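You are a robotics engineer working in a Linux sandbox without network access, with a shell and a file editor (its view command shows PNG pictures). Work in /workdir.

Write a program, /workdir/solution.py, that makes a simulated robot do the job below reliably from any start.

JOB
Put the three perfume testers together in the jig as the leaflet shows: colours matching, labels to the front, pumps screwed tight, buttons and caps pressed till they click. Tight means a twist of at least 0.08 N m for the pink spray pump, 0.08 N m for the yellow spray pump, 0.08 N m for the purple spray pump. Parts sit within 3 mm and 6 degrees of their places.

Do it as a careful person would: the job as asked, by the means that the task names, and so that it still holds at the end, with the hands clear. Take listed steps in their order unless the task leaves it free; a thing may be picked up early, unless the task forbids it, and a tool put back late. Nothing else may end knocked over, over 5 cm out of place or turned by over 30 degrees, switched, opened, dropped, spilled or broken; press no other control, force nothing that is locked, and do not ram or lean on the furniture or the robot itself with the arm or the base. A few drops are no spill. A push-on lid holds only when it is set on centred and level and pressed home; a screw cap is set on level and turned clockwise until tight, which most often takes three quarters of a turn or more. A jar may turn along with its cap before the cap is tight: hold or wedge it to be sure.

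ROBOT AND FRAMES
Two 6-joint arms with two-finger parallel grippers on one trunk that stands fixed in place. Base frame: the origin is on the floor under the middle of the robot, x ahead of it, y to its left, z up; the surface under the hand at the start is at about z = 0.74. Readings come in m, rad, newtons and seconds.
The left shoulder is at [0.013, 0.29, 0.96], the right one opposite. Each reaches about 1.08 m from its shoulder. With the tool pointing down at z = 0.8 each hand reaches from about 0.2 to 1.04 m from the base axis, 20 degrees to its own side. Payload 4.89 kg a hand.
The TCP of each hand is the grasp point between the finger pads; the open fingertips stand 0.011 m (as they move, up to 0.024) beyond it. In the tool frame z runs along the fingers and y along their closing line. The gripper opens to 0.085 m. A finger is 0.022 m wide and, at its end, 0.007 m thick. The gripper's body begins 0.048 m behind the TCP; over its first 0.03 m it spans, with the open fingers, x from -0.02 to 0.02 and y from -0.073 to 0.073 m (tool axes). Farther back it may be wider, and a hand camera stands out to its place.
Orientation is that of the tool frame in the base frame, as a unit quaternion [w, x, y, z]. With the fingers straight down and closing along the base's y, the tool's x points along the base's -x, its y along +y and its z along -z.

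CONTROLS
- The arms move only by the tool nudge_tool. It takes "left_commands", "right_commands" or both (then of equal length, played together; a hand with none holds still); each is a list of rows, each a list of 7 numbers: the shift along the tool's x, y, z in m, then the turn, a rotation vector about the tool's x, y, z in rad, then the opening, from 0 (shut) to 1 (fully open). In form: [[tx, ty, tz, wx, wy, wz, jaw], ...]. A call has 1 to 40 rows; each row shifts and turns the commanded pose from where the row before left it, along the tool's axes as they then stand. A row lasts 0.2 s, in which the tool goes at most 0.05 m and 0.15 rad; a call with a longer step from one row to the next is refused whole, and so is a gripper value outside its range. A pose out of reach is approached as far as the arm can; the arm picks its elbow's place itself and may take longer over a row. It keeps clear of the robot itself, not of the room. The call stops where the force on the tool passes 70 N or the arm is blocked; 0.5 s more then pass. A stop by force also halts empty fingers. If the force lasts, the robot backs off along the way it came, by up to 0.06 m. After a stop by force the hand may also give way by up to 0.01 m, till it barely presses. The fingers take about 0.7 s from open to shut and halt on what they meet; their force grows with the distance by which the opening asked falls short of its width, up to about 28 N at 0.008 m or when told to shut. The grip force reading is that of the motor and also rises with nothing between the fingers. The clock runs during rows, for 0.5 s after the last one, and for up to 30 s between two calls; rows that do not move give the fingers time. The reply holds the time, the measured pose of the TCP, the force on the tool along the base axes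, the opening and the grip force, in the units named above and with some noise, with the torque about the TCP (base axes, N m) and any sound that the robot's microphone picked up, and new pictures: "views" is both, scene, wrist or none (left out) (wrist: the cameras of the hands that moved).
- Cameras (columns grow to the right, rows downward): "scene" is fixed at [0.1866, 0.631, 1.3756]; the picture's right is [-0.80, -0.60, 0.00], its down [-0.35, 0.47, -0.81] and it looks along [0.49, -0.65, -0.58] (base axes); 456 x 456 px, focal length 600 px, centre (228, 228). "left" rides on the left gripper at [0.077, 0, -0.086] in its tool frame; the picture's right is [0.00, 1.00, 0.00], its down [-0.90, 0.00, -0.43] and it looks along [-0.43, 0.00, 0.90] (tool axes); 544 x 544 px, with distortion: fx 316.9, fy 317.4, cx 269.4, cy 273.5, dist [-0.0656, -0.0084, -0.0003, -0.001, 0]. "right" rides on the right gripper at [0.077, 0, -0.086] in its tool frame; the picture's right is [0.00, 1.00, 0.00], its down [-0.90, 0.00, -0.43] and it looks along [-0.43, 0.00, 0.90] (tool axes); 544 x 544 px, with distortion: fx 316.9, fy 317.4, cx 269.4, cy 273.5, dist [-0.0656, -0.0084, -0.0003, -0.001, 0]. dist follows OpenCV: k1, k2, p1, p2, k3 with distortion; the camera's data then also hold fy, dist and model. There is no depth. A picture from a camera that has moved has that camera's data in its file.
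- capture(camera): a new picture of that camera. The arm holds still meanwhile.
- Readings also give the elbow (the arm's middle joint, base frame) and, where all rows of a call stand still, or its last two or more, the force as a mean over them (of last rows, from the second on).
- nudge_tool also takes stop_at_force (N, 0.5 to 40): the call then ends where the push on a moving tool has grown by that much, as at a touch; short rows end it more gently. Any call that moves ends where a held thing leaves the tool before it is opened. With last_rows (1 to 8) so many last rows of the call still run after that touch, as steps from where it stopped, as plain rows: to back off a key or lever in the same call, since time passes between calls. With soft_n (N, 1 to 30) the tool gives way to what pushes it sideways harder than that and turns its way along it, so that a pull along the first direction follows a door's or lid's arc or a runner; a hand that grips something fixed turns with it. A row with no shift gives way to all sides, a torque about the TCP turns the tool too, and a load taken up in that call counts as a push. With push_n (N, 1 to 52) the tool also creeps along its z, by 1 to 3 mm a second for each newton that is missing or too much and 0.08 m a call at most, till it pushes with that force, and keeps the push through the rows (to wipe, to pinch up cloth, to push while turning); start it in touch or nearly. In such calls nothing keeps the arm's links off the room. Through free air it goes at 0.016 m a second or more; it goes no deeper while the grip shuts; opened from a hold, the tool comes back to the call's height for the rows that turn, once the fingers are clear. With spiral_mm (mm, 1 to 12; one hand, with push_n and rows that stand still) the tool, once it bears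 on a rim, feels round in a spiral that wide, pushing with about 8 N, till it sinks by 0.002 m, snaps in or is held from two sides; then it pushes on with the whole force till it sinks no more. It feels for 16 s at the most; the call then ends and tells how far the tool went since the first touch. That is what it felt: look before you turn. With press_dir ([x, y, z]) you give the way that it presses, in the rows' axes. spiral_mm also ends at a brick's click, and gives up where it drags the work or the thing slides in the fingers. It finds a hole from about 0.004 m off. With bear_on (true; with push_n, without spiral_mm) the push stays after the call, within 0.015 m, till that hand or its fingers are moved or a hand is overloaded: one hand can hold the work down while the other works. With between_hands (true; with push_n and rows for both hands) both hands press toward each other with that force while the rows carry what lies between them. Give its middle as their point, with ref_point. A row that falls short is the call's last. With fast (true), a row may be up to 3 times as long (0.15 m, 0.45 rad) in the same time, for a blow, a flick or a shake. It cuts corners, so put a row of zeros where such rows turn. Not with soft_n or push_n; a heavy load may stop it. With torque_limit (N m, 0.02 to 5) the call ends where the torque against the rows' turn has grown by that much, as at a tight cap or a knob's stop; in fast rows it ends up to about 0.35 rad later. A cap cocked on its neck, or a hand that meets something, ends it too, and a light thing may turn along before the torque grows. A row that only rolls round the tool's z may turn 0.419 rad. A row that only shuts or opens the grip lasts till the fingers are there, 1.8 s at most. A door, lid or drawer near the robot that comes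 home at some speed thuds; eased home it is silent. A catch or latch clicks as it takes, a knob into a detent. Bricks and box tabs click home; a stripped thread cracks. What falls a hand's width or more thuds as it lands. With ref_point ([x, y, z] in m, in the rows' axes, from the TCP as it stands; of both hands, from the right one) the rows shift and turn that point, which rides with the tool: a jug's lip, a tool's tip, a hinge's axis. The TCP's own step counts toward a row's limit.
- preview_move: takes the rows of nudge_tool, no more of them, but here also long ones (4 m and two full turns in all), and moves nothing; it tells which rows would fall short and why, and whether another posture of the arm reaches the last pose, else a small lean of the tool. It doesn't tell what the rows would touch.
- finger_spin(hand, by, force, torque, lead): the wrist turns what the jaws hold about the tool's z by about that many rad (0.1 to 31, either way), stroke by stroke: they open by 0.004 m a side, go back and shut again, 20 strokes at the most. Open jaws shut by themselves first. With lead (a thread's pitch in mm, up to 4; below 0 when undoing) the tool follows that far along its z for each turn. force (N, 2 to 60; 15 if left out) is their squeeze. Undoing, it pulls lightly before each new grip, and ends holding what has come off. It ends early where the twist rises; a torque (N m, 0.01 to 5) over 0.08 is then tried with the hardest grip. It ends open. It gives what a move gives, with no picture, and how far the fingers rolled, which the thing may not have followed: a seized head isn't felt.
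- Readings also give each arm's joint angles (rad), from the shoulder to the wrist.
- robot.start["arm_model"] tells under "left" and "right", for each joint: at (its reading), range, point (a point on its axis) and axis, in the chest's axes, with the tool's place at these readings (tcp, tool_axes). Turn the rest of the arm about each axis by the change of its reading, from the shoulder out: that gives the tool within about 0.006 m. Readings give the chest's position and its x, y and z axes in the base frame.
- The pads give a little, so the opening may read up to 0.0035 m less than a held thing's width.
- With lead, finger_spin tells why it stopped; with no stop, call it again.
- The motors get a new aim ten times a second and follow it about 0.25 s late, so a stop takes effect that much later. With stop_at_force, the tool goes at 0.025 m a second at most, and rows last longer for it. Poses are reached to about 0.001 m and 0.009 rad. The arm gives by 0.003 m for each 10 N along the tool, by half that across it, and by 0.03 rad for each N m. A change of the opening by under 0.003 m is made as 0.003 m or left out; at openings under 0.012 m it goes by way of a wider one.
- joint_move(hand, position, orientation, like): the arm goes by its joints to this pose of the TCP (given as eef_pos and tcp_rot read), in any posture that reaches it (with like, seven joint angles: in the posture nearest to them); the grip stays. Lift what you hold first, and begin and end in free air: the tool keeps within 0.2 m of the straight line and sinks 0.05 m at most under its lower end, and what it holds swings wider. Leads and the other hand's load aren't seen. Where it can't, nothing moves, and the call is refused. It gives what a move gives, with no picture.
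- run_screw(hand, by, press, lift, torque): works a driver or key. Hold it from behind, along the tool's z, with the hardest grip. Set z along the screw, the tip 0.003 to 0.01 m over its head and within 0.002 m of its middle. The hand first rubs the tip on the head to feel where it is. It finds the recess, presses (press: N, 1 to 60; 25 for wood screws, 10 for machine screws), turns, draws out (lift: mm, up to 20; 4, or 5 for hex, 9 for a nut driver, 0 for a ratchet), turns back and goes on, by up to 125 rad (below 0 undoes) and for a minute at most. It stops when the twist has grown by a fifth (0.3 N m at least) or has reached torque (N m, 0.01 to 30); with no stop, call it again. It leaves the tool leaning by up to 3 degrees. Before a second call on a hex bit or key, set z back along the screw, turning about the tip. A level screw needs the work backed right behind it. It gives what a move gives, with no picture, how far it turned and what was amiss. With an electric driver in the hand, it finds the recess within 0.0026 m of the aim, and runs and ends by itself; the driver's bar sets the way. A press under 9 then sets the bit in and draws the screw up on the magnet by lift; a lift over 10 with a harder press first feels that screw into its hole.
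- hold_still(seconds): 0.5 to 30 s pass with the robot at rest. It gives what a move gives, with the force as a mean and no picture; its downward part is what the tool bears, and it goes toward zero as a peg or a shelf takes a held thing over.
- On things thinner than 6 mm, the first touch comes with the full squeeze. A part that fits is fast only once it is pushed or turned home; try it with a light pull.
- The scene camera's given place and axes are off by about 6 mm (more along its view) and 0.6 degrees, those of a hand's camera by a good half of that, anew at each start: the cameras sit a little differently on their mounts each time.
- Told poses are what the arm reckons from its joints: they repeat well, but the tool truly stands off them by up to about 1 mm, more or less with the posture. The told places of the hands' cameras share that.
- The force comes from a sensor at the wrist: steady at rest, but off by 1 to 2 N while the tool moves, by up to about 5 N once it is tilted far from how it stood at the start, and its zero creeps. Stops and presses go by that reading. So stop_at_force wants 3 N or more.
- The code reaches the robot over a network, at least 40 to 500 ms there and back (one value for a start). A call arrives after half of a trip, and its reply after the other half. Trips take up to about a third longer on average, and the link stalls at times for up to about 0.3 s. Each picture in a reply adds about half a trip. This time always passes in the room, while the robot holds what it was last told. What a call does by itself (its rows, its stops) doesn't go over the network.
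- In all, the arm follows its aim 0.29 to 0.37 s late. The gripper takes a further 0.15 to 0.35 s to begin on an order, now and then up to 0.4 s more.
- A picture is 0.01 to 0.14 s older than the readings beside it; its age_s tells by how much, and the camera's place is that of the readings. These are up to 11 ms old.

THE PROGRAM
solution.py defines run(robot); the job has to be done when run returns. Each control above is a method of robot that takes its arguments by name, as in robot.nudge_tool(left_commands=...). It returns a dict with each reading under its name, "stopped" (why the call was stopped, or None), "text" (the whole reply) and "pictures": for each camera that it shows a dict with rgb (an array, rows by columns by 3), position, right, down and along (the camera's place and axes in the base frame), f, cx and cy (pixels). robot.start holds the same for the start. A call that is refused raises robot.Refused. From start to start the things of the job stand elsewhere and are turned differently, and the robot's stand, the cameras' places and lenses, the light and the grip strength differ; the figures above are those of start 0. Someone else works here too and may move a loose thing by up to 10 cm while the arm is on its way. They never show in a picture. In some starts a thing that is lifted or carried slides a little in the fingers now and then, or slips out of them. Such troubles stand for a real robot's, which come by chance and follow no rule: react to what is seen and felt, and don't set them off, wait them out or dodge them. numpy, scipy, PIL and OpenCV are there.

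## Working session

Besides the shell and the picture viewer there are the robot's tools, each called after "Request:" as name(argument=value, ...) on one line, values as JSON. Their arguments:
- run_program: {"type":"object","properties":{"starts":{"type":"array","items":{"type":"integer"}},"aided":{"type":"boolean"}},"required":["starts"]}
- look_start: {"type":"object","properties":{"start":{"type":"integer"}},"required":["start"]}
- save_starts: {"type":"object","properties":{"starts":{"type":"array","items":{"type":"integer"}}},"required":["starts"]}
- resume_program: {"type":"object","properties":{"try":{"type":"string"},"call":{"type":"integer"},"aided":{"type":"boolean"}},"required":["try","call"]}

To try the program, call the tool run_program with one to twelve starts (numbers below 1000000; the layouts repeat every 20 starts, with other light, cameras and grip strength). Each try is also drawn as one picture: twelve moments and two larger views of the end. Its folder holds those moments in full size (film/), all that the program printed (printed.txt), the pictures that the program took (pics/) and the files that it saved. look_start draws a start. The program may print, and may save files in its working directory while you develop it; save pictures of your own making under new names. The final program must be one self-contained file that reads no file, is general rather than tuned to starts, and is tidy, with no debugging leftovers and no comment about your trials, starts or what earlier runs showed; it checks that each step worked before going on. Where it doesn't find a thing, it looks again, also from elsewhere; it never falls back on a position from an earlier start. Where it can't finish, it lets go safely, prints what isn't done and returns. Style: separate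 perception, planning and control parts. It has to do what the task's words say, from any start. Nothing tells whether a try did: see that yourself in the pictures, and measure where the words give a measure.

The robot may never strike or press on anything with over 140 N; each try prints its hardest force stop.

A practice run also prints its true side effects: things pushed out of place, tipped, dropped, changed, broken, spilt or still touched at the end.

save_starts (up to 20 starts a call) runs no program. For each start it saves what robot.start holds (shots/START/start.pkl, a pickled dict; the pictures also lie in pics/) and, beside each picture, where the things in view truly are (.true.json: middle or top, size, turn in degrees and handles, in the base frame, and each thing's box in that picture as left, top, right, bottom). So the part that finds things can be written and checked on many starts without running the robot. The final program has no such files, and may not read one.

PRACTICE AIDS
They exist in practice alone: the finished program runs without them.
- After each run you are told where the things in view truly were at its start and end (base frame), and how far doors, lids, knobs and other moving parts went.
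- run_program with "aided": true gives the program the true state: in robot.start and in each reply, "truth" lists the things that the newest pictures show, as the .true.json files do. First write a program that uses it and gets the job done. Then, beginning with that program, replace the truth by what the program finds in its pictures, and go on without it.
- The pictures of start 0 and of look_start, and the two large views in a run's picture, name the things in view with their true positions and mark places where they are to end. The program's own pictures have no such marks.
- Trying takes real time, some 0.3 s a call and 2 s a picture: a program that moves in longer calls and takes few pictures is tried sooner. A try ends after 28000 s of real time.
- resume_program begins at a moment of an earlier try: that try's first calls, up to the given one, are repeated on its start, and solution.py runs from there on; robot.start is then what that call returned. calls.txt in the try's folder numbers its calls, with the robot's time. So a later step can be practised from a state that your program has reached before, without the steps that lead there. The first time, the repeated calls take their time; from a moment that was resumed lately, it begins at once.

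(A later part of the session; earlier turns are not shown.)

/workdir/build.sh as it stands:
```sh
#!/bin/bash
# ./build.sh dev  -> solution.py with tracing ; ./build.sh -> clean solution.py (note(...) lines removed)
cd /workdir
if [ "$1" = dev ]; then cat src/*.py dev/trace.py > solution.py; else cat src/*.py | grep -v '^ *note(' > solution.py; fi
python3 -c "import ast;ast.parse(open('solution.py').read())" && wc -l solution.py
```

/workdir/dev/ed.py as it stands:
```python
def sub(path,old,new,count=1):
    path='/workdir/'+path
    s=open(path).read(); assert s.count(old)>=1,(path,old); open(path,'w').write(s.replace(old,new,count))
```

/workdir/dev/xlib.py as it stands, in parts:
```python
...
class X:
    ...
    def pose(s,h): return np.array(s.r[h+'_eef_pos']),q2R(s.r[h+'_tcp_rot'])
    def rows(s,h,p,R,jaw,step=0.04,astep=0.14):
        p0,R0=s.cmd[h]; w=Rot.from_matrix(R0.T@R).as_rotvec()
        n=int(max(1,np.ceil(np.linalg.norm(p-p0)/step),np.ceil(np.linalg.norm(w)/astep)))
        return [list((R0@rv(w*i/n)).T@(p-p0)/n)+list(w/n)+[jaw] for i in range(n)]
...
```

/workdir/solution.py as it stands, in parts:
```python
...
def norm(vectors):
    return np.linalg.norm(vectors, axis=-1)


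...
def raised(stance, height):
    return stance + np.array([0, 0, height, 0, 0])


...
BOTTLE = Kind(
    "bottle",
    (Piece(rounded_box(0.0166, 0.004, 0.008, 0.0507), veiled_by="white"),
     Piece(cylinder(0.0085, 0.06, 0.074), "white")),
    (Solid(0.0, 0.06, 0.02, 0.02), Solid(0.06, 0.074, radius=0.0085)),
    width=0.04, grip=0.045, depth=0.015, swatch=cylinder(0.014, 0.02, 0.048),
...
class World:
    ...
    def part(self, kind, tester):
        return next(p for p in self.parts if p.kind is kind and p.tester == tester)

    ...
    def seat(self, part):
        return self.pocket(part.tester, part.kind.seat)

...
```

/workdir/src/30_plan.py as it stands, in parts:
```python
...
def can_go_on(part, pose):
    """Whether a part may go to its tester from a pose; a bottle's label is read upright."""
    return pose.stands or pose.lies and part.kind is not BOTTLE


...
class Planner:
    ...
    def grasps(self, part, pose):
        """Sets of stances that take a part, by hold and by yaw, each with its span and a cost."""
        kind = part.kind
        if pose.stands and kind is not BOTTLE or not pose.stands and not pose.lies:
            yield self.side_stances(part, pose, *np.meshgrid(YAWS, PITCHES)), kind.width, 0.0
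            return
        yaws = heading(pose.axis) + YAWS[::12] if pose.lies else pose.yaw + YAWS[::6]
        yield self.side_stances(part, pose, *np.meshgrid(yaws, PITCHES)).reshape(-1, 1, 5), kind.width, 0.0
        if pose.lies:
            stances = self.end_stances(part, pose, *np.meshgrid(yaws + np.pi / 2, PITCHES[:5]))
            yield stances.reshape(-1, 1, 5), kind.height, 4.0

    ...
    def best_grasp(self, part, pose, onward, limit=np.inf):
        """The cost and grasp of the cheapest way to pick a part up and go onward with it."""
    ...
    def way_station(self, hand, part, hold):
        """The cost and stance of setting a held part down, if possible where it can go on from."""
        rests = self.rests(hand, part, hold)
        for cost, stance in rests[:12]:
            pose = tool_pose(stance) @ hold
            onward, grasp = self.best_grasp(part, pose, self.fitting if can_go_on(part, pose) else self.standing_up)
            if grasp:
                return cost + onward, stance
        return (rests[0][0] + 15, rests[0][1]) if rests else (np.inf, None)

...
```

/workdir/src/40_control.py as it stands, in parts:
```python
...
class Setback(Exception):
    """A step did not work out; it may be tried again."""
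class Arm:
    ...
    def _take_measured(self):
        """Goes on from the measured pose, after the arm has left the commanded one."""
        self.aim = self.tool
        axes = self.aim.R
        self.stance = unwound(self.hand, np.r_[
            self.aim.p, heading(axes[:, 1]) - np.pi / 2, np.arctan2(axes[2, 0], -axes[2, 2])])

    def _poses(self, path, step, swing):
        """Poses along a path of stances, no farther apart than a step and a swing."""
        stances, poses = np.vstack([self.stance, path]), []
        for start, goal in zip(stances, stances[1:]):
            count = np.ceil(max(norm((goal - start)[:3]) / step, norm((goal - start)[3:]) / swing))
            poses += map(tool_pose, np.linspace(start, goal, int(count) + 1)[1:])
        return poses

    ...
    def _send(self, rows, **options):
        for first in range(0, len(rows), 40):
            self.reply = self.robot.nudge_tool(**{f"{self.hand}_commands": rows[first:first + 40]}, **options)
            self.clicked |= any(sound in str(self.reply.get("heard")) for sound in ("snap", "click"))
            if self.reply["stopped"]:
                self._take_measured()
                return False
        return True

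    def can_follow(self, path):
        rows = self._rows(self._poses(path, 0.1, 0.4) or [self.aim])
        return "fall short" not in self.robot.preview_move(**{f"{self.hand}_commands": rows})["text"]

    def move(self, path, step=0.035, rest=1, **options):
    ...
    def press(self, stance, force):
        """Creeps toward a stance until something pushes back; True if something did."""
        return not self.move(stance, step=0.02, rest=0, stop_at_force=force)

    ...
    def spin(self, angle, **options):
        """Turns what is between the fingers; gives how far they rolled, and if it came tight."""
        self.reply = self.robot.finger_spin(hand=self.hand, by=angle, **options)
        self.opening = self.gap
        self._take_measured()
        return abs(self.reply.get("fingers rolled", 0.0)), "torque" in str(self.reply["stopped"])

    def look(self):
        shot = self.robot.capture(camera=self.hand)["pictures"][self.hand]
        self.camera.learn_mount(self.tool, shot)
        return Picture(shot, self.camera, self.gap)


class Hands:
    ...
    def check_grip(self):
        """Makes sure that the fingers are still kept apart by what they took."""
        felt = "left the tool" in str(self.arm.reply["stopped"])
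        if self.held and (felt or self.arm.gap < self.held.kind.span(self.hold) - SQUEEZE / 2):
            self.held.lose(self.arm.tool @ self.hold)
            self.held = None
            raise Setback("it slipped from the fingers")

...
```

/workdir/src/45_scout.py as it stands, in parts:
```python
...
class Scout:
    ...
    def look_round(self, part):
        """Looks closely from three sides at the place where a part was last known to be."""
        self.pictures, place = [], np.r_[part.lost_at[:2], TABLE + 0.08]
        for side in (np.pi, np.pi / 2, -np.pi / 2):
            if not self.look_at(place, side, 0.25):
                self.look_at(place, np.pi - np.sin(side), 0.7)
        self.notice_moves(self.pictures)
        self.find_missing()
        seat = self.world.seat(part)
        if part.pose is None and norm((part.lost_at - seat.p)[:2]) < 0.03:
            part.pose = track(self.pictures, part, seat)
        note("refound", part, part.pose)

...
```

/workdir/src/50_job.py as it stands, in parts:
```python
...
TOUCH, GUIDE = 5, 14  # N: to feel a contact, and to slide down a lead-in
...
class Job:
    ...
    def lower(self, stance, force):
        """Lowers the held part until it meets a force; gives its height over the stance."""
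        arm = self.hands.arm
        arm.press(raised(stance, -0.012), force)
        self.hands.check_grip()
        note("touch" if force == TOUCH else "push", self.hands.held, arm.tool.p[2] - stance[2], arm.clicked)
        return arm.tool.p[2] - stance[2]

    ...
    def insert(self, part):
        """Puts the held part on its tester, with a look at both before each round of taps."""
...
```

```bash
cd /workdir && cp -r src src_old_016 && cat > /tmp/e1.py <<'EOF'
import sys; sys.path.insert(0,'dev')
from ed import sub
c='src/40_control.py'
sub(c,'''    def _poses(self, path, step, swing):''','''    def _call(self, control, **arguments):
        try:
            return control(**arguments)
        except self.robot.Refused as refusal:
            self._take_measured()
            raise Setback(str(refusal)) from refusal

    def _poses(self, path, step, swing):''')
sub(c,'''        for first in range(0, len(rows), 40):
            self.reply = self.robot.nudge_tool(**{f"{self.hand}_commands": rows[first:first + 40]}, **options)
''','''        for first in range(0, len(rows), 40):
            options[f"{self.hand}_commands"] = rows[first:first + 40]
            self.reply = self._call(self.robot.nudge_tool, **options)
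''')
sub(c,'''        return "fall short" not in self.robot.preview_move(**{f"{self.hand}_commands": rows})["text"]
''','''        preview = self._call(self.robot.preview_move, **{f"{self.hand}_commands": rows})
        return "fall short" not in preview["text"]
''')
sub(c,'''self.robot.finger_spin(hand=self.hand, by=angle, **options)''','''self._call(self.robot.finger_spin, hand=self.hand, by=angle, **options)''')
sub(c,'''self.robot.capture(camera=self.hand)["pictures"]''','''self._call(self.robot.capture, camera=self.hand)["pictures"]''')
s='src/45_scout.py'
sub(s,'''        if part.pose is None and norm((part.lost_at - seat.p)[:2]) < 0.03:''','''        if part.pose is None and self.pictures and norm((part.lost_at - seat.p)[:2]) < 0.03:''')
j='src/50_job.py'
sub(j,'''        arm.press(raised(stance, -0.012), force)
        self.hands.check_grip()
''','''        touched = arm.press(raised(stance, -0.012), force)
        self.hands.check_grip()
        if not touched and force == TOUCH:
            raise Setback("it met nothing where its seat should be")
''')
p='src/30_plan.py'
sub(p,'''        if pose.stands and kind is not BOTTLE or not pose.stands and not pose.lies:
''','''        if not pose.lies and not (kind is BOTTLE and pose.stands):  # it is round from above
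''')
sub(p,'''            onward, grasp = self.best_grasp(part, pose, self.fitting if can_go_on(part, pose) else self.standing_up)
''','''            next_step = self.fitting if can_go_on(part, pose) else self.standing_up
            onward, grasp = self.best_grasp(part, pose, next_step)
''')
EOF
python3 /tmp/e1.py && cat dev/trace.py && ./build.sh && awk 'length>110{print FILENAME": "FNR": "length}' solution.py; awk 'length>100' solution.py | wc -l; grep -n -B3 '^# -----' solution.py | head -80
```

```text
# ======== development only ========
import pickle, traceback, builtins, time as _time
np.set_printoptions(precision=4, suppress=True, linewidth=200)
_LOG=[]; _NOTES=[]; _S={'n':0,'t':0,'truth':[],'job':None}
def _out(*a):
    with open('out.txt','a') as f: builtins.print(f"[{_S['n']} {_S['t']:.0f}s]",*a,file=f)
def print(*a):
    _out('>>',*a); builtins.print(*a)
def _things(r):
    t=r.get('truth') or []
    return t.get('things',[]) if isinstance(t,dict) else t
_COLS={'rose':'pink','mimosa':'yellow','violet':'purple','spray':'white'}
def _true(part,pose,T=None):
    T=[t for t in (T or _S['truth']) if t['name'].endswith(part.kind.name) and _COLS.get(t['name'].split()[0],t['name'].split()[0])==part.colour]
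    if not T or pose is None: return 'no truth'
    lo=min(s.low for s in part.kind.solids); hi=max(s.high for s in part.kind.solids); c=pose((lo+hi)/2*Z)
    t=min(T,key=lambda t:norm(c-t['centre']))
    s=f"err {((c-t['centre'])*1000).round(1)} tilt {np.degrees(np.arccos(np.clip(pose.axis[2],-1,1))):.0f}/{t['tilt']}"
    if part.kind is BOTTLE: s+=f" dyaw {wrap(np.degrees(pose.yaw)-t['yaw']-90,360):.0f}"
    elif t['tilt']>45: s+=f" dyaw {wrap(np.degrees(heading(pose.axis))-t['yaw'],360):.0f}"
    return s
def note(what,*a):
    if what=='survey':
        W=a[0]; T=[t for e in _LOG if e['call']=='capture' for t in _things(e['reply'])]
        for f,p in W.fixtures.items(): _out(f.name,p.p,round(p.yaw,4))
        for h,arm in _S['job'].hands.arms.items(): _out('seat',h,arm.camera.seat.p*1000,turn_vector(arm.camera.seat.R)*1000)
        for p in W.parts: _out('  ',p,p.pose and p.pose.p.round(3),_true(p,p.pose,T))
        _NOTES.append((_S['n'],what,{f.name:(p.p,p.R) for f,p in W.fixtures.items()},{h:(arm.camera.seat.p,arm.camera.seat.R,arm.camera.table_tint) for h,arm in _S['job'].hands.arms.items()}))
        return
    part=a[0]; o=[]; pic=a[-1] if isinstance(a[-1],Picture) else None
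    for x in a[1:]:
        if isinstance(x,Picture): continue
        if isinstance(x,Pose):
            if what in('held','shut','was'): o.append(f"[{(x.p*1000).round(1)} {np.degrees(np.arctan2(x.axis[0],-x.axis[2])):.1f} {_true(part,(pic or _S['job'].hands.arm).tool@x)}]")
            else: o.append(_true(part,x))
        else: o.append(round(x,4) if isinstance(x,float) else x)
    if what=='done': o.append(_true(part,part.pose))
    if what!='was': _out(what,part.tester,part.kind.name,*o)
    _NOTES.append((_S['n'],what,part.kind.name,part.tester,part.pose and (part.pose.p,part.pose.R),[(x.p,x.R) for x in a[1:] if isinstance(x,Pose)]))
class _Spy:
    def __init__(s,robot): s._r=robot; s.start=robot.start; s.Refused=robot.Refused
    def __getattr__(s,name):
        def call(**k):
            r=getattr(s._r,name)(**k); _S['n']+=1; _S['t']=r.get('time_s',_S['t'])
            if _things(r): _S['truth']=_things(r)
            _LOG.append({'n':_S['n'],'call':name,'args':k,'reply':{q:(v if q!='pictures' else {h:{a:b for a,b in p.items() if a!='rgb'} for h,p in v.items()}) for q,v in r.items()}})
            extra=[l for l in r['text'].split('\n') if l and not l.startswith(('left_','right_','chest','time_s','left joints','right joints','stopped in row','fingers rolled','strokes','stops so far'))]
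            if name!='capture' and extra and extra not in(['heard: snap'],['every row is in reach']): _out('   !',name,[e[:200] for e in extra])
            elif r.get('stopped') and 'as was asked' not in r['stopped']: _out('   !',name,r['stopped'])
            return r
        return call
def run(robot):
    t0=_time.process_time()
    try:
        _S['job']=Job(_Spy(robot)); _S['job'].run()
    except Exception: _out(traceback.format_exc()); builtins.print('CRASH')
    _out('cpu',round(_time.process_time()-t0))
    pickle.dump({'log':_LOG,'notes':_NOTES,'mounts':{h:(a.camera.mount.p,a.camera.mount.R) for h,a in _S['job'].hands.arms.items()}},open('trace.pkl','wb'))

1735 solution.py
37
10-import numpy as np
11-from scipy.spatial.transform import Rotation
12-
13:# ---------------------------------------------------------------------------
14-# Geometry
15:# ---------------------------------------------------------------------------
--
130-    return np.r_[ring + low * Z, ring + high * Z]
131-
132-
133:# ---------------------------------------------------------------------------
134-# The things of the job, and the gripper
135:# ---------------------------------------------------------------------------
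--
365-        return self.distance(middle, without=(part,)) > 0.2 * part.kind.width
366-
367-
368:# ---------------------------------------------------------------------------
369-# Perception: pictures and the fit of shapes to them
370:# ---------------------------------------------------------------------------
--
604-    return jig
605-
606-
607:# ---------------------------------------------------------------------------
608-# Perception: finding the things
609:# ---------------------------------------------------------------------------
--
812-    return seat.moved((seen.p - seat.p) * (X + Y) / 2)
813-
814-
815:# ---------------------------------------------------------------------------
816-# Planning
817:# ---------------------------------------------------------------------------
--
1138-        return best[1]
1139-
1140-
1141:# ---------------------------------------------------------------------------
1142-# Control
1143:# ---------------------------------------------------------------------------
--
1333-        self.held.pose, self.held = pose, None
1334-
1335-
1336:# ---------------------------------------------------------------------------
1337-# Looking about
1338:# ---------------------------------------------------------------------------
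--
1532-                raise Setback("its label is not to the front")
1533-
1534-
1535:# ---------------------------------------------------------------------------
1536-# The job
1537:# ---------------------------------------------------------------------------
```

```bash
cd /workdir && ls runs | tail -30; ls dev; cat dev/taps.py; sed -n 1,80p runs/016_start35/out.txt | cut -c1-220
```

```text
012_start16
012_start17
012_start18
012_start19
012_start2
012_start4
012_start5
013_start14
013_start18
013_start2
013_start4
014_start21
014_start22
014_start23
014_start24
014_start25
014_start26
014_start27
014_start28
015_start29
015_start30
015_start31
015_start32
015_start33
015_start34
016_start35
016_start36
016_start37
016_start38
016_start39
data.py
e1.py
e2.py
e3.py
e4.py
e5.py
e6.py
e7.py
ed.py
jigfit.py
lib.py
t_a.py
t_aim.py
t_b.py
t_bias.py
t_bias2.py
t_c.py
t_cal.py
t_chain.py
t_colour.py
t_diff.py
t_dims.py
t_done.py
t_drop.py
t_fix.py
t_hem.py
t_hold.py
t_leaflet.py
t_mask.py
t_moves.py
t_parts.py
t_plan.py
t_refind.py
t_rel.py
t_slides.py
t_survey.py
t_taps.py
t_tmp.py
t_yaw.py
taps.py
trace.py
vlib.py
x_drop.py
x_slip.py
x_slip2.py
xlib.py
import sys,glob,re,collections
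for run in sys.argv[1:]:
  D=collections.defaultdict(list)
  for f in sorted(glob.glob(f'runs/{run}_start*/out.txt')):
    cur=collections.OrderedDict()
    for l in open(f):
        m=re.match(r'\[\d+ \d+s\] (touch|push) (\w+) (\w+) (\S+) (\w+)',l)
        if m: cur.setdefault((m[3],m[2]),[]).append(('p' if m[1]=='push' else '')+f"{float(m[4])*1000:.1f}"+('c' if m[5]=='True' else ''))
    for (k,c),v in cur.items(): D[k].append((f.split('/')[1][9:],c,v))
  for k,L in D.items():
    n=[sum(not x.startswith('p') for x in v) for _,_,v in L]
    print(run,k,'taps',sorted(collections.Counter(n).items()))
    for s,c,v in L:
        if sum(not x.startswith('p') for x in v)>1: print('    ',s,c,' '.join(v[:16]))
[70 106s] jig [0.5999 0.0997 0.74  ] -0.0018
[70 106s] pump block [ 0.7035 -0.0419  0.74  ] -0.1312
[70 106s] leaflet [ 0.9057 -0.0085  0.74  ] -0.0365
[70 106s] seat left [ 5.4619 -1.1146  8.0592] [-6.6672 -0.1821  3.171 ]
[70 106s] seat right [-0.5716 -0.4048  2.4721] [-3.8085  0.2457 -2.8485]
[70 106s]    bottle of the pink tester [0.679 0.245 0.74 ] err [ 0.1 -1.   0. ] tilt 0/0 dyaw -1
[70 106s]    bottle of the yellow tester [0.498 0.138 0.74 ] err [ 0.3 -1.   0. ] tilt 0/0 dyaw -89
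[70 106s]    bottle of the purple tester [0.473 0.396 0.74 ] err [ 0.5 -1.3  0. ] tilt 0/0 dyaw -90
[70 106s]    pump of the pink tester [ 0.703 -0.042  0.802] err [0.4 0.3 0. ] tilt 0/0
[70 106s]    pump of the yellow tester [ 0.696 -0.099  0.802] err [ 1.  -0.1  0. ] tilt 0/0
[70 106s]    pump of the purple tester [0.711 0.016 0.802] err [ 0.  -0.3  0. ] tilt 0/0
[70 106s]    button of the pink tester [ 0.528 -0.146  0.74 ] err [ 0.5 -0.1  0. ] tilt 0/0
[70 106s]    button of the yellow tester [ 0.577 -0.141  0.74 ] err [ 0.3 -0.1  0. ] tilt 0/0
[70 106s]    button of the purple tester [ 0.595 -0.096  0.74 ] err [0.2 0.3 0. ] tilt 0/0
[70 106s]    cap of the pink tester [0.475 0.272 0.74 ] err [ 0.7 -0.8  0.5] tilt 0/0
[70 106s]    cap of the yellow tester [0.57  0.496 0.756] err [ 1.3 -1.3  0.5] tilt 90/90 dyaw 0
[70 106s]    cap of the purple tester [0.685 0.323 0.74 ] err [ 0.5 -1.3  0.5] tilt 0/0
[70 106s] grasp pink bottle left [ 0.6791  0.245   0.792  -0.5059  0.    ] 0.06 True
[73 113s] hover pink bottle err [-0.5 -1.5  0. ] tilt 0/0 dyaw -1
[75 114s] hover pink bottle err [-0.5 -1.5  0. ] tilt 0/0 dyaw -1
[79 120s] last pink bottle err [-0.5 -1.5  0. ] tilt 0/0 dyaw -1
[81 122s] shut pink bottle [[-0.4 -0.8 52.1] 0.1 err [ 0.3 -0.8 -0.4] tilt 0/0 dyaw -0]
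[83 124s] held pink bottle [[-0.4 -0.8 52.1] 0.1 err [ 0.2 -1.4 -0.9] tilt 0/0 dyaw -1] False
[86 128s] held pink bottle [[-0.4 -0.8 52.1] 0.1 err [ 0.3 -1.2 -0.2] tilt 0/0 dyaw -1] False
[86 128s] sight pink bottle [0. 0. 0.]
[88 132s] touch pink bottle -0.0004 False
[91 136s] done pink bottle err [-0.  -0.3  0. ] tilt 0/0 dyaw -1
[94 138s] front pink bottle [0.634 0.    0.    0.   ]
[94 138s] label yellow bottle [0. 0. 0. 0.] False
[97 141s] label yellow bottle [ 0.      0.      0.     -0.8556] False
[100 146s] label yellow bottle [-0.8556  0.      0.     -0.8556] False
[103 153s] label yellow bottle [-0.8556  0.     -0.8282 -0.8556] True
[103 153s] grasp yellow bottle left [0.4983 0.138  0.792  0.9892 0.    ] 0.06 True
[106 161s] hover yellow bottle err [-0.2 -1.4  0. ] tilt 0/0 dyaw -1
[108 162s] hover yellow bottle err [-0.2 -1.5  0. ] tilt 0/0 dyaw -1
[112 168s] last yellow bottle err [-0.1 -1.5  0. ] tilt 0/0 dyaw -1
[114 170s] shut yellow bottle [[-0.4 -0.7 51.8] 0.0 err [ 0.5 -0.9  0.5] tilt 0/0 dyaw -1]
[116 173s] held yellow bottle [[-0.4 -0.7 51.8] 0.0 err [ 0.4 -0.8 -0. ] tilt 0/0 dyaw -1] False
[119 180s] held yellow bottle [[-0.4 -0.7 51.8] 0.0 err [-0.2 -0.5  1. ] tilt 0/0 dyaw -0] False
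[119 180s] sight yellow bottle [0. 0. 0.]
[121 183s] touch yellow bottle 0.0137 False
[122 185s] push yellow bottle 0.0006 False
[125 189s] done yellow bottle err [-0.1 -0.3  0. ] tilt 0/0 dyaw -0
[128 194s] front yellow bottle [0.6039 0.     0.     0.    ]
[128 194s] grasp purple bottle left [ 0.4725  0.3957  0.792  -0.5547  0.    ] 0.06 True
[131 198s] hover purple bottle err [-0.3 -1.7  0. ] tilt 0/0 dyaw 0
[133 199s] hover purple bottle err [-0.3 -1.7  0. ] tilt 0/0 dyaw 0
[137 205s] last purple bottle err [-0.2 -1.7  0. ] tilt 0/0 dyaw -0
[139 207s] shut purple bottle [[-0.  -0.5 52.8] -0.1 err [ 0.4 -1.3 -0.3] tilt 0/0 dyaw -0]
[141 210s] held purple bottle [[-0.  -0.5 52.8] -0.1 err [-0.1 -1.6 -0.8] tilt 0/0 dyaw -0] False
[144 215s] held purple bottle [[-0.  -0.6 52.8] -0.1 err [-0.7 -1.   0. ] tilt 1/0 dyaw 0] False
[144 215s] sight purple bottle [0. 0. 0.]
[146 218s] touch purple bottle 0.0132 False
[147 220s] push purple bottle -0.0005 False
[150 224s] done purple bottle err [-0.3 -0.3  0. ] tilt 0/0 dyaw -0
[153 229s] front purple bottle [0.7337 0.     0.     0.    ]
[153 229s] grasp pink pump right [ 0.7034 -0.0417  0.8285  0.5236  0.    ] 0.045 True
[158 239s] hover pink pump err [0.4 1.  0. ] tilt 0/0
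[161 241s] hover pink pump err [0.4 0.9 0. ] tilt 0/0
[165 247s] last pink pump err [0.4 1.  0. ] tilt 0/0
[167 249s] shut pink pump [[-0.4  0.4 26.9] 0.1 err [ 0.   0.6 -0.5] tilt 0/0]
[169 252s] held pink pump [[-0.4  0.4 26.9] 0.1 err [ 0.2  0.7 -0.8] tilt 0/0] False
[174 258s] DROPPED pump of the pink tester 0.025 [([0.762, -0.047, 0.752], 90, -53.0, array([0.059, 0.003, 0.012]))]
[174 258s] >> pump of the pink tester: it slipped from the fingers
[183 273s] refound pink pump err [0.4 0.4 0.5] tilt 90/90 dyaw -89
[183 273s] >> pump of the pink tester: no grasp reaches it
[192 291s] refound pink pump err [0.6 0.7 0.5] tilt 90/90 dyaw -90
[192 291s] >> pump of the pink tester: no grasp reaches it
[201 308s] refound pink pump err [0.7 0.6 0.5] tilt 90/90 dyaw -90
[201 308s] >> pump of the pink tester: no grasp reaches it
[210 325s] refound pink pump err [0.6 0.6 0.5] tilt 90/90 dyaw -90
[210 325s] >> pump of the pink tester: no grasp reaches it
[210 325s] >> FAILED the pump of the pink tester could not be fitted
[210 325s] grasp yellow pump right [ 0.696  -0.0991  0.8285  0.2618  0.    ] 0.045 True
[213 330s] hover yellow pump err [0.8 0.2 0. ] tilt 0/0
[215 332s] hover yellow pump err [0.8 0.2 0. ] tilt 0/0
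[219 337s] last yellow pump err [0.7 0.2 0. ] tilt 0/0
[221 339s] shut yellow pump [[-0.6  0.3 26.7] 0.4 err [ 0.7  0.3 -0. ] tilt 0/0]
[223 342s] held yellow pump [[-0.6  0.3 26.7] 0.4 err [ 0.   0.5 -0.2] tilt 0/0] False
[228 348s] DROPPED pump of the yellow tester 0.025 [([0.642, -0.14, 0.752], 90, -98.0, array([-0.048, -0.105,  0.012]))]
```

```bash
cd /workdir && ./build.sh dev
```

```text
1812 solution.py
```

Request:
run_program(starts=[40,41,42,43,44,45,46,47,48,49,50,51], aided=true)

```text
start 40: the program ran to its end; ended at 791 s after 418 calls; force stops 0; side effects: none; picture: runs/017_start40/film.png
truly, at the start (base frame, m): rose tester bottle middle [0.569, 0.193, 0.777], turned -105.0 degrees; mimosa tester bottle middle [0.794, 0.074, 0.777], turned -87.0 degrees; violet tester bottle middle [0.736, 0.217, 0.777], turned -156.0 degrees; pink spray pump middle [0.789, -0.273, 0.79], turned -82.0 degrees; spray button middle [0.538, -0.098, 0.747], turned -96.0 degrees; pink tester cap middle [0.573, 0.303, 0.76], turned -112.0 degrees; yellow spray pump middle [0.798, -0.331, 0.79], turned -82.0 degrees; spray button middle [0.674, -0.193, 0.747], turned -133.0 degrees; yellow tester cap middle [0.658, 0.367, 0.756], turned -44.0 degrees; purple spray pump middle [0.781, -0.216, 0.79], turned -82.0 degrees; spray button middle [0.513, -0.271, 0.747], turned -86.0 degrees; purple tester cap middle [0.643, 0.222, 0.756], turned -71.0 degrees; pump block middle [0.789, -0.273, 0.771], turned -82.0 degrees
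truly, at the end (base frame, m): rose tester bottle middle [0.65, 0.07, 0.785], turned -90.0 degrees; mimosa tester bottle middle [0.65, 0.0, 0.785], turned -90.0 degrees; violet tester bottle middle [0.65, -0.07, 0.785], turned -89.0 degrees; pink tester cap middle [0.65, 0.07, 0.83], turned -128.0 degrees; yellow tester cap middle [0.65, 0.0, 0.829], turned -179.0 degrees; purple tester cap middle [0.65, -0.07, 0.83], turned 180.0 degrees
bottle of the pink tester: it is not where it was
All three testers are together.

start 41: the program ran to its end; ended at 815 s after 421 calls; force stops 0; side effects: none; picture: runs/017_start41/film.png
truly, at the start (base frame, m): rose tester bottle middle [0.772, 0.191, 0.777], turned -173.0 degrees; mimosa tester bottle middle [0.688, 0.429, 0.777], turned 136.0 degrees; violet tester bottle middle [0.747, 0.359, 0.777], turned -13.0 degrees; pink spray pump middle [0.786, -0.311, 0.79], turned -80.0 degrees; spray button middle [0.576, -0.152, 0.747], turned -160.0 degrees; pink tester cap middle [0.637, 0.232, 0.76], turned -87.0 degrees; yellow spray pump middle [0.797, -0.368, 0.79], turned -80.0 degrees; spray button middle [0.59, -0.328, 0.747], turned -99.0 degrees; yellow tester cap middle [0.7, 0.271, 0.756], turned -111.0 degrees; purple spray pump middle [0.776, -0.254, 0.79], turned -80.0 degrees; spray button middle [0.663, -0.288, 0.747], turned -156.0 degrees; purple tester cap middle [0.812, 0.012, 0.756], turned 2.0 degrees; pump block middle [0.786, -0.311, 0.771], turned -80.0 degrees
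truly, at the end (base frame, m): rose tester bottle middle [0.7, 0.02, 0.785], turned -90.0 degrees; mimosa tester bottle middle [0.7, -0.05, 0.785], turned -90.0 degrees; violet tester bottle middle [0.7, -0.12, 0.785], turned -90.0 degrees; pink spray pump middle [0.7, 0.02, 0.797], turned -30.0 degrees; pink tester cap middle [0.7, 0.02, 0.83], turned -103.0 degrees; yellow tester cap middle [0.7, -0.05, 0.829], turned 176.0 degrees; purple tester cap middle [0.7, -0.12, 0.829], turned -169.0 degrees
All three testers are together.

start 42: the program ran to its end; ended at 689 s after 380 calls; force stops 0; side effects: none; picture: runs/017_start42/film.png
truly, at the start (base frame, m): rose tester bottle middle [0.921, 0.251, 0.777], turned -60.0 degrees; mimosa tester bottle middle [0.755, 0.185, 0.777], turned 18.0 degrees; violet tester bottle middle [0.731, 0.015, 0.777], turned 111.0 degrees; pink spray pump middle [0.795, -0.275, 0.79], turned -85.0 degrees; spray button middle [0.611, -0.161, 0.747], turned 176.0 degrees; pink tester cap middle [0.563, 0.288, 0.76], turned -78.0 degrees; yellow spray pump middle [0.8, -0.332, 0.79], turned -85.0 degrees; spray button middle [0.731, -0.158, 0.747], turned 20.0 degrees; yellow tester cap middle [0.719, 0.367, 0.76], turned -73.0 degrees; purple spray pump middle [0.79, -0.217, 0.79], turned -85.0 degrees; spray button middle [0.724, -0.284, 0.747], turned -77.0 degrees; purple tester cap middle [0.671, 0.164, 0.76], turned -82.0 degrees; pump block middle [0.795, -0.275, 0.771], turned -85.0 degrees
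truly, at the end (base frame, m): rose tester bottle middle [0.65, 0.07, 0.785], turned -90.0 degrees; mimosa tester bottle middle [0.65, 0.0, 0.785], turned -90.0 degrees; violet tester bottle middle [0.65, -0.07, 0.785], turned -91.0 degrees; pink tester cap middle [0.65, 0.07, 0.83], turned -90.0 degrees; yellow tester cap middle [0.65, 0.0, 0.83], turned -105.0 degrees; purple tester cap middle [0.65, -0.07, 0.829], turned -129.0 degrees
All three testers are together.

start 43: the program ran to its end; ended at 859 s after 512 calls; force stops 1, the hardest at 70 N; side effects: none; picture: runs/017_start43/film.png
truly, at the start (base frame, m): rose tester bottle middle [0.74, 0.356, 0.777], turned 66.0 degrees; mimosa tester bottle middle [0.728, 0.019, 0.777], turned -133.0 degrees; violet tester bottle middle [0.523, 0.274, 0.777], turned 37.0 degrees; pink spray pump middle [0.678, -0.162, 0.79], turned -101.0 degrees; spray button middle [0.645, -0.027, 0.747], turned -75.0 degrees; pink tester cap middle [0.554, 0.365, 0.756], turned 170.0 degrees; yellow spray pump middle [0.668, -0.219, 0.79], turned -101.0 degrees; spray button middle [0.531, -0.07, 0.747], turned -113.0 degrees; yellow tester cap middle [0.545, 0.453, 0.756], turned -66.0 degrees; purple spray pump middle [0.689, -0.105, 0.79], turned -101.0 degrees; spray button middle [0.499, -0.189, 0.747], turned -91.0 degrees; purple tester cap middle [0.728, 0.256, 0.756], turned 174.0 degrees; pump block middle [0.678, -0.162, 0.771], turned -101.0 degrees
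truly, at the end (base frame, m): rose tester bottle middle [0.6, 0.17, 0.785], turned -89.0 degrees; mimosa tester bottle middle [0.6, 0.1, 0.785], turned -89.0 degrees; violet tester bottle middle [0.6, 0.03, 0.785], turned -90.0 degrees; pink tester cap middle [0.6, 0.17, 0.83], turned 166.0 degrees; yellow tester cap middle [0.6, 0.1, 0.83], turned 179.0 degrees; purple tester cap middle [0.6, 0.03, 0.83], turned 169.0 degrees
bottle of the pink tester: it is not where it was
button of the purple tester: stopped in row 34 (right hand): the force on the tool passed its limit at 70 N (the readings are from after the stop); the commanded pose is now the measured one
button of the purple tester: it is not where it was
All three testers are together.

start 44: the program ran to its end; ended at 806 s after 436 calls; force stops 0; side effects: none; picture: runs/017_start44/film.png
truly, at the start (base frame, m): rose tester bottle middle [0.664, 0.174, 0.777], turned 41.0 degrees; mimosa tester bottle middle [0.914, -0.034, 0.777], turned -24.0 degrees; violet tester bottle middle [0.654, -0.054, 0.777], turned 67.0 degrees; pink spray pump middle [0.871, -0.274, 0.79], turned -85.0 degrees; spray button middle [0.645, -0.133, 0.747], turned -94.0 degrees; pink tester cap middle [0.779, 0.253, 0.76], turned -90.0 degrees; yellow spray pump middle [0.876, -0.331, 0.79], turned -85.0 degrees; spray button middle [0.73, -0.22, 0.747], turned -118.0 degrees; yellow tester cap middle [0.63, 0.313, 0.76], turned -111.0 degrees; purple spray pump middle [0.866, -0.216, 0.79], turned -85.0 degrees; spray button middle [0.746, -0.325, 0.747], turned -102.0 degrees; purple tester cap middle [0.854, 0.226, 0.76], turned -120.0 degrees; pump block middle [0.871, -0.274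, 0.771], turned -85.0 degrees
truly, at the end (base frame, m): rose tester bottle middle [0.749, 0.071, 0.785], turned -90.0 degrees; mimosa tester bottle middle [0.75, 0.0, 0.785], turned -90.0 degrees; violet tester bottle middle [0.75, -0.07, 0.785], turned -89.0 degrees; pink tester cap middle [0.749, 0.071, 0.83], turned -105.0 degrees; yellow tester cap middle [0.75, 0.0, 0.83], turned -86.0 degrees; purple tester cap middle [0.75, -0.07, 0.83], turned -150.0 degrees
button of the purple tester: stopped in row 6 (right hand): the held thing left the tool; the commanded pose is now the measured one
  it slipped from the fingers
cap of the yellow tester: stopped in row 9 (left hand): the held thing left the tool; the commanded pose is now the measured one
  it slipped from the fingers
All three testers are together.

start 45: the program ran to its end; ended at 379 s after 239 calls; force stops 0; side effects: none; picture: runs/017_start45/film.png
truly, at the start (base frame, m): rose tester bottle middle [0.825, 0.074, 0.777], turned -7.0 degrees; mimosa tester bottle middle [0.939, 0.351, 0.777], turned 25.0 degrees; violet tester bottle middle [0.579, 0.204, 0.777], turned 1.0 degrees; pink spray pump middle [0.798, -0.1, 0.79], turned -84.0 degrees; spray button middle [0.636, -0.027, 0.747], turned -93.0 degrees; pink tester cap middle [0.765, 0.239, 0.76], turned -58.0 degrees; yellow spray pump middle [0.804, -0.158, 0.79], turned -84.0 degrees; spray button middle [0.67, -0.198, 0.747], turned -103.0 degrees; yellow tester cap middle [0.584, 0.282, 0.756], turned -141.0 degrees; purple spray pump middle [0.793, -0.042, 0.79], turned -84.0 degrees; spray button middle [0.592, -0.192, 0.747], turned -104.0 degrees; purple tester cap middle [0.685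, 0.272, 0.756], turned -160.0 degrees; pump block middle [0.798, -0.1, 0.771], turned -84.0 degrees
truly, at the end (base frame, m): rose tester bottle middle [0.7, 0.121, 0.785], turned -91.0 degrees; mimosa tester bottle middle [0.939, 0.351, 0.777], turned 25.0 degrees; violet tester bottle middle [0.579, 0.204, 0.777], turned 1.0 degrees; pink spray pump middle [0.798, -0.1, 0.79], turned -84.0 degrees; spray button middle [0.636, -0.027, 0.747], turned -93.0 degrees; pink tester cap middle [0.765, 0.239, 0.76], turned -58.0 degrees; yellow spray pump middle [0.804, -0.158, 0.79], turned -84.0 degrees; spray button middle [0.67, -0.198, 0.747], turned -103.0 degrees; yellow tester cap middle [0.584, 0.282, 0.756], turned -141.0 degrees; purple spray pump middle [0.793, -0.042, 0.79], turned -84.0 degrees; spray button middle [0.592, -0.192, 0.747], turned -104.0 degrees; purple tester cap middle [0.685, 0.272, 0.756], turned -160.0 degrees
bottle of the yellow tester: its label was not seen
bottle of the yellow tester: its label was not seen
bottle of the yellow tester: its label was not seen
bottle of the yellow tester: its label was not seen
bottle of the yellow tester: its label was not seen
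bottle of the yellow tester: its label was not seen
bottle of the yellow tester: its label was not seen
bottle of the yellow tester: its label was not seen
bottle of the yellow tester: its label was not seen
bottle of the yellow tester: its label was not seen
Stopping: the bottle of the yellow tester could not be fitted
Not done: bottle of the yellow tester, bottle of the purple tester, pump of the pink tester, pump of the yellow tester, pump of the purple tester, button of the pink tester, button of the yellow tester, button of the purple tester, cap of the pink tester, cap of the yellow tester, cap of the purple tester

start 46: the program ran to its end; ended at 949 s after 500 calls; force stops 0; side effects: none; picture: runs/017_start46/film.png
truly, at the start (base frame, m): rose tester bottle middle [0.852, 0.204, 0.777], turned -162.0 degrees; mimosa tester bottle middle [0.727, 0.154, 0.777], turned -104.0 degrees; violet tester bottle middle [0.727, -0.104, 0.777], turned -35.0 degrees; pink spray pump middle [0.673, -0.334, 0.79], turned -108.0 degrees; spray button middle [0.541, -0.223, 0.747], turned -125.0 degrees; pink tester cap middle [0.478, 0.082, 0.76], turned -105.0 degrees; yellow spray pump middle [0.656, -0.389, 0.79], turned -108.0 degrees; spray button middle [0.507, -0.374, 0.747], turned -89.0 degrees; yellow tester cap middle [0.496, 0.326, 0.756], turned 93.0 degrees; purple spray pump middle [0.691, -0.279, 0.79], turned -108.0 degrees; spray button middle [0.567, -0.345, 0.747], turned -15.0 degrees; purple tester cap middle [0.605, 0.062, 0.756], turned -16.0 degrees; pump block middle [0.673, -0.334, 0.771], turned -108.0 degrees; leaflet middle [0.897, -0.164, 0.873], turned -90.0 degrees
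truly, at the end (base frame, m): rose tester bottle middle [0.6, -0.03, 0.785], turned -90.0 degrees; mimosa tester bottle middle [0.6, -0.099, 0.785], turned -90.0 degrees; violet tester bottle middle [0.6, -0.169, 0.785], turned -90.0 degrees; pink tester cap middle [0.6, -0.03, 0.83], turned -105.0 degrees; yellow tester cap middle [0.6, -0.099, 0.83], turned 175.0 degrees; purple tester cap middle [0.6, -0.169, 0.83], turned -167.0 degrees; pump block middle [0.673, -0.334, 0.771], turned -108.0 degrees
cap of the pink tester: it is not where it was
cap of the pink tester: it would not go in
All three testers are together.

start 47: the program ran to its end; ended at 690 s after 405 calls; force stops 0; side effects: none; picture: runs/017_start47/film.png
truly, at the start (base frame, m): rose tester bottle middle [0.489, 0.232, 0.777], turned 101.0 degrees; mimosa tester bottle middle [0.723, 0.166, 0.777], turned 83.0 degrees; violet tester bottle middle [0.735, -0.051, 0.777], turned 11.0 degrees; pink spray pump middle [0.679, -0.194, 0.79], turned -90.0 degrees; spray button middle [0.466, -0.065, 0.747], turned -129.0 degrees; pink tester cap middle [0.591, 0.344, 0.756], turned 43.0 degrees; yellow spray pump middle [0.679, -0.252, 0.79], turned -90.0 degrees; spray button middle [0.578, -0.149, 0.747], turned 51.0 degrees; yellow tester cap middle [0.595, 0.467, 0.756], turned 140.0 degrees; purple spray pump middle [0.679, -0.136, 0.79], turned -90.0 degrees; spray button middle [0.616, -0.254, 0.747], turned -95.0 degrees; purple tester cap middle [0.625, 0.215, 0.76], turned -115.0 degrees; pump block middle [0.679, -0.194, 0.771], turned -90.0 degrees; leaflet middle [0.913, 0.08, 0.873], turned -96.0 degrees
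truly, at the end (base frame, m): rose tester bottle middle [0.6, 0.12, 0.785], turned -90.0 degrees; mimosa tester bottle middle [0.6, 0.05, 0.785], turned -90.0 degrees; violet tester bottle middle [0.6, -0.02, 0.785], turned -90.0 degrees; pink tester cap middle [0.6, 0.12, 0.83], turned 165.0 degrees; yellow tester cap middle [0.6, 0.05, 0.83], turned 180.0 degrees; purple tester cap middle [0.6, -0.02, 0.83], turned -165.0 degrees
All three testers are together.

start 48: the program ran to its end; ended at 743 s after 437 calls; force stops 0; side effects: none; picture: runs/017_start48/film.png
truly, at the start (base frame, m): rose tester bottle middle [0.673, 0.348, 0.777], turned 29.0 degrees; mimosa tester bottle middle [0.741, 0.254, 0.777], turned -147.0 degrees; violet tester bottle middle [0.766, 0.166, 0.777], turned 162.0 degrees; pink spray pump middle [0.723, -0.134, 0.79], turned -74.0 degrees; spray button middle [0.604, -0.116, 0.747], turned -71.0 degrees; pink tester cap middle [0.524, 0.295, 0.76], turned -60.0 degrees; yellow spray pump middle [0.739, -0.189, 0.79], turned -74.0 degrees; spray button middle [0.539, -0.202, 0.747], turned -124.0 degrees; yellow tester cap middle [0.656, 0.451, 0.756], turned 14.0 degrees; purple spray pump middle [0.707, -0.078, 0.79], turned -74.0 degrees; spray button middle [0.464, -0.235, 0.747], turned -108.0 degrees; purple tester cap middle [0.468, 0.151, 0.76], turned -77.0 degrees; pump block middle [0.723, -0.134, 0.771], turned -74.0 degrees
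truly, at the end (base frame, m): rose tester bottle middle [0.6, 0.12, 0.785], turned -90.0 degrees; mimosa tester bottle middle [0.6, 0.05, 0.785], turned -89.0 degrees; violet tester bottle middle [0.6, -0.02, 0.785], turned -89.0 degrees; pink tester cap middle [0.6, 0.12, 0.83], turned -75.0 degrees; yellow tester cap middle [0.6, 0.05, 0.83], turned -167.0 degrees; purple tester cap middle [0.6, -0.02, 0.83], turned -92.0 degrees
bottle of the purple tester: stopped in row 6 (left hand): the held thing left the tool; the commanded pose is now the measured one
  it slipped from the fingers
All three testers are together.

start 49: the program ran to its end; ended at 781 s after 454 calls; force stops 0; side effects: none; picture: runs/017_start49/film.png
truly, at the start (base frame, m): rose tester bottle middle [0.853, 0.276, 0.777], turned 85.0 degrees; mimosa tester bottle middle [0.715, 0.172, 0.777], turned -106.0 degrees; violet tester bottle middle [0.554, -0.135, 0.777], turned -42.0 degrees; pink spray pump middle [0.76, -0.318, 0.79], turned -98.0 degrees; spray button middle [0.604, -0.314, 0.747], turned -89.0 degrees; pink tester cap middle [0.703, 0.102, 0.756], turned 64.0 degrees; yellow spray pump middle [0.752, -0.375, 0.79], turned -98.0 degrees; spray button middle [0.523, -0.286, 0.747], turned -117.0 degrees; yellow tester cap middle [0.527, 0.216, 0.756], turned 18.0 degrees; purple spray pump middle [0.768, -0.26, 0.79], turned -98.0 degrees; spray button middle [0.61, -0.378, 0.747], turned -79.0 degrees; purple tester cap middle [0.517, 0.006, 0.76], turned -96.0 degrees; pump block middle [0.76, -0.318, 0.771], turned -98.0 degrees
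truly, at the end (base frame, m): rose tester bottle middle [0.65, -0.03, 0.785], turned -90.0 degrees; mimosa tester bottle middle [0.65, -0.1, 0.785], turned -89.0 degrees; violet tester bottle middle [0.65, -0.17, 0.785], turned -89.0 degrees; pink tester cap middle [0.65, -0.03, 0.83], turned 126.0 degrees; yellow tester cap middle [0.65, -0.1, 0.83], turned -179.0 degrees; purple tester cap middle [0.65, -0.17, 0.83], turned -96.0 degrees; pump block middle [0.76, -0.318, 0.771], turned -98.0 degrees
cap of the pink tester: stopped in row 9 (left hand): the held thing left the tool; the commanded pose is now the measured one
  it slipped from the fingers
All three testers are together.

start 50: the program ran to its end; ended at 979 s after 590 calls; force stops 0; side effects: none; picture: runs/017_start50/film.png
truly, at the start (base frame, m): rose tester bottle middle [0.84, 0.311, 0.777], turned 98.0 degrees; mimosa tester bottle middle [0.586, 0.199, 0.777], turned 121.0 degrees; violet tester bottle middle [0.979, 0.309, 0.777], turned -80.0 degrees; pink spray pump middle [0.858, -0.295, 0.79], turned -99.0 degrees; spray button middle [0.7, -0.196, 0.747], turned -87.0 degrees; pink tester cap middle [0.781, 0.243, 0.756], turned -54.0 degrees; yellow spray pump middle [0.85, -0.352, 0.79], turned -99.0 degrees; spray button middle [0.786, -0.279, 0.747], turned -78.0 degrees; yellow tester cap middle [0.883, 0.245, 0.756], turned -99.0 degrees; purple spray pump middle [0.867, -0.238, 0.79], turned -99.0 degrees; spray button middle [0.693, -0.307, 0.747], turned 142.0 degrees; purple tester cap middle [0.674, 0.073, 0.756], turned -147.0 degrees; pump block middle [0.858, -0.295, 0.771], turned -99.0 degrees
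truly, at the end (base frame, m): rose tester bottle middle [0.75, 0.021, 0.785], turned -90.0 degrees; mimosa tester bottle middle [0.75, -0.05, 0.785], turned -90.0 degrees; violet tester bottle middle [0.75, -0.12, 0.785], turned -90.0 degrees; pink tester cap middle [0.75, 0.021, 0.829], turned 166.0 degrees; yellow tester cap middle [0.75, -0.05, 0.83], turned -161.0 degrees; purple tester cap middle [0.75, -0.12, 0.83], turned -180.0 degrees
button of the yellow tester: it can't be placed as it is held
cap of the yellow tester: it can't be placed as it is held
cap of the yellow tester: it can't be placed as it is held
All three testers are together.

start 51: the program ran to its end; ended at 756 s after 409 calls; force stops 0; side effects: none; picture: runs/017_start51/film.png
truly, at the start (base frame, m): rose tester bottle middle [0.883, 0.373, 0.777], turned 33.0 degrees; mimosa tester bottle middle [0.592, -0.018, 0.777], turned 170.0 degrees; violet tester bottle middle [0.536, 0.252, 0.777], turned 57.0 degrees; pink spray pump middle [0.851, -0.246, 0.79], turned -94.0 degrees; spray button middle [0.599, -0.104, 0.747], turned -77.0 degrees; pink tester cap middle [0.805, 0.219, 0.756], turned 103.0 degrees; yellow spray pump middle [0.847, -0.304, 0.79], turned -94.0 degrees; spray button middle [0.786, -0.258, 0.747], turned -98.0 degrees; yellow tester cap middle [0.571, 0.364, 0.756], turned -7.0 degrees; purple spray pump middle [0.854, -0.188, 0.79], turned -94.0 degrees; spray button middle [0.664, -0.251, 0.747], turned -65.0 degrees; purple tester cap middle [0.655, 0.206, 0.756], turned 11.0 degrees; pump block middle [0.851, -0.246, 0.771], turned -94.0 degrees
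truly, at the end (base frame, m): rose tester bottle middle [0.7, 0.07, 0.785], turned -89.0 degrees; mimosa tester bottle middle [0.7, 0.0, 0.785], turned -90.0 degrees; violet tester bottle middle [0.7, -0.07, 0.785], turned -90.0 degrees; pink tester cap middle [0.7, 0.07, 0.83], turned 165.0 degrees; yellow tester cap middle [0.7, 0.0, 0.83], turned -179.0 degrees; purple tester cap middle [0.7, -0.07, 0.83], turned -179.0 degrees
All three testers are together.
```

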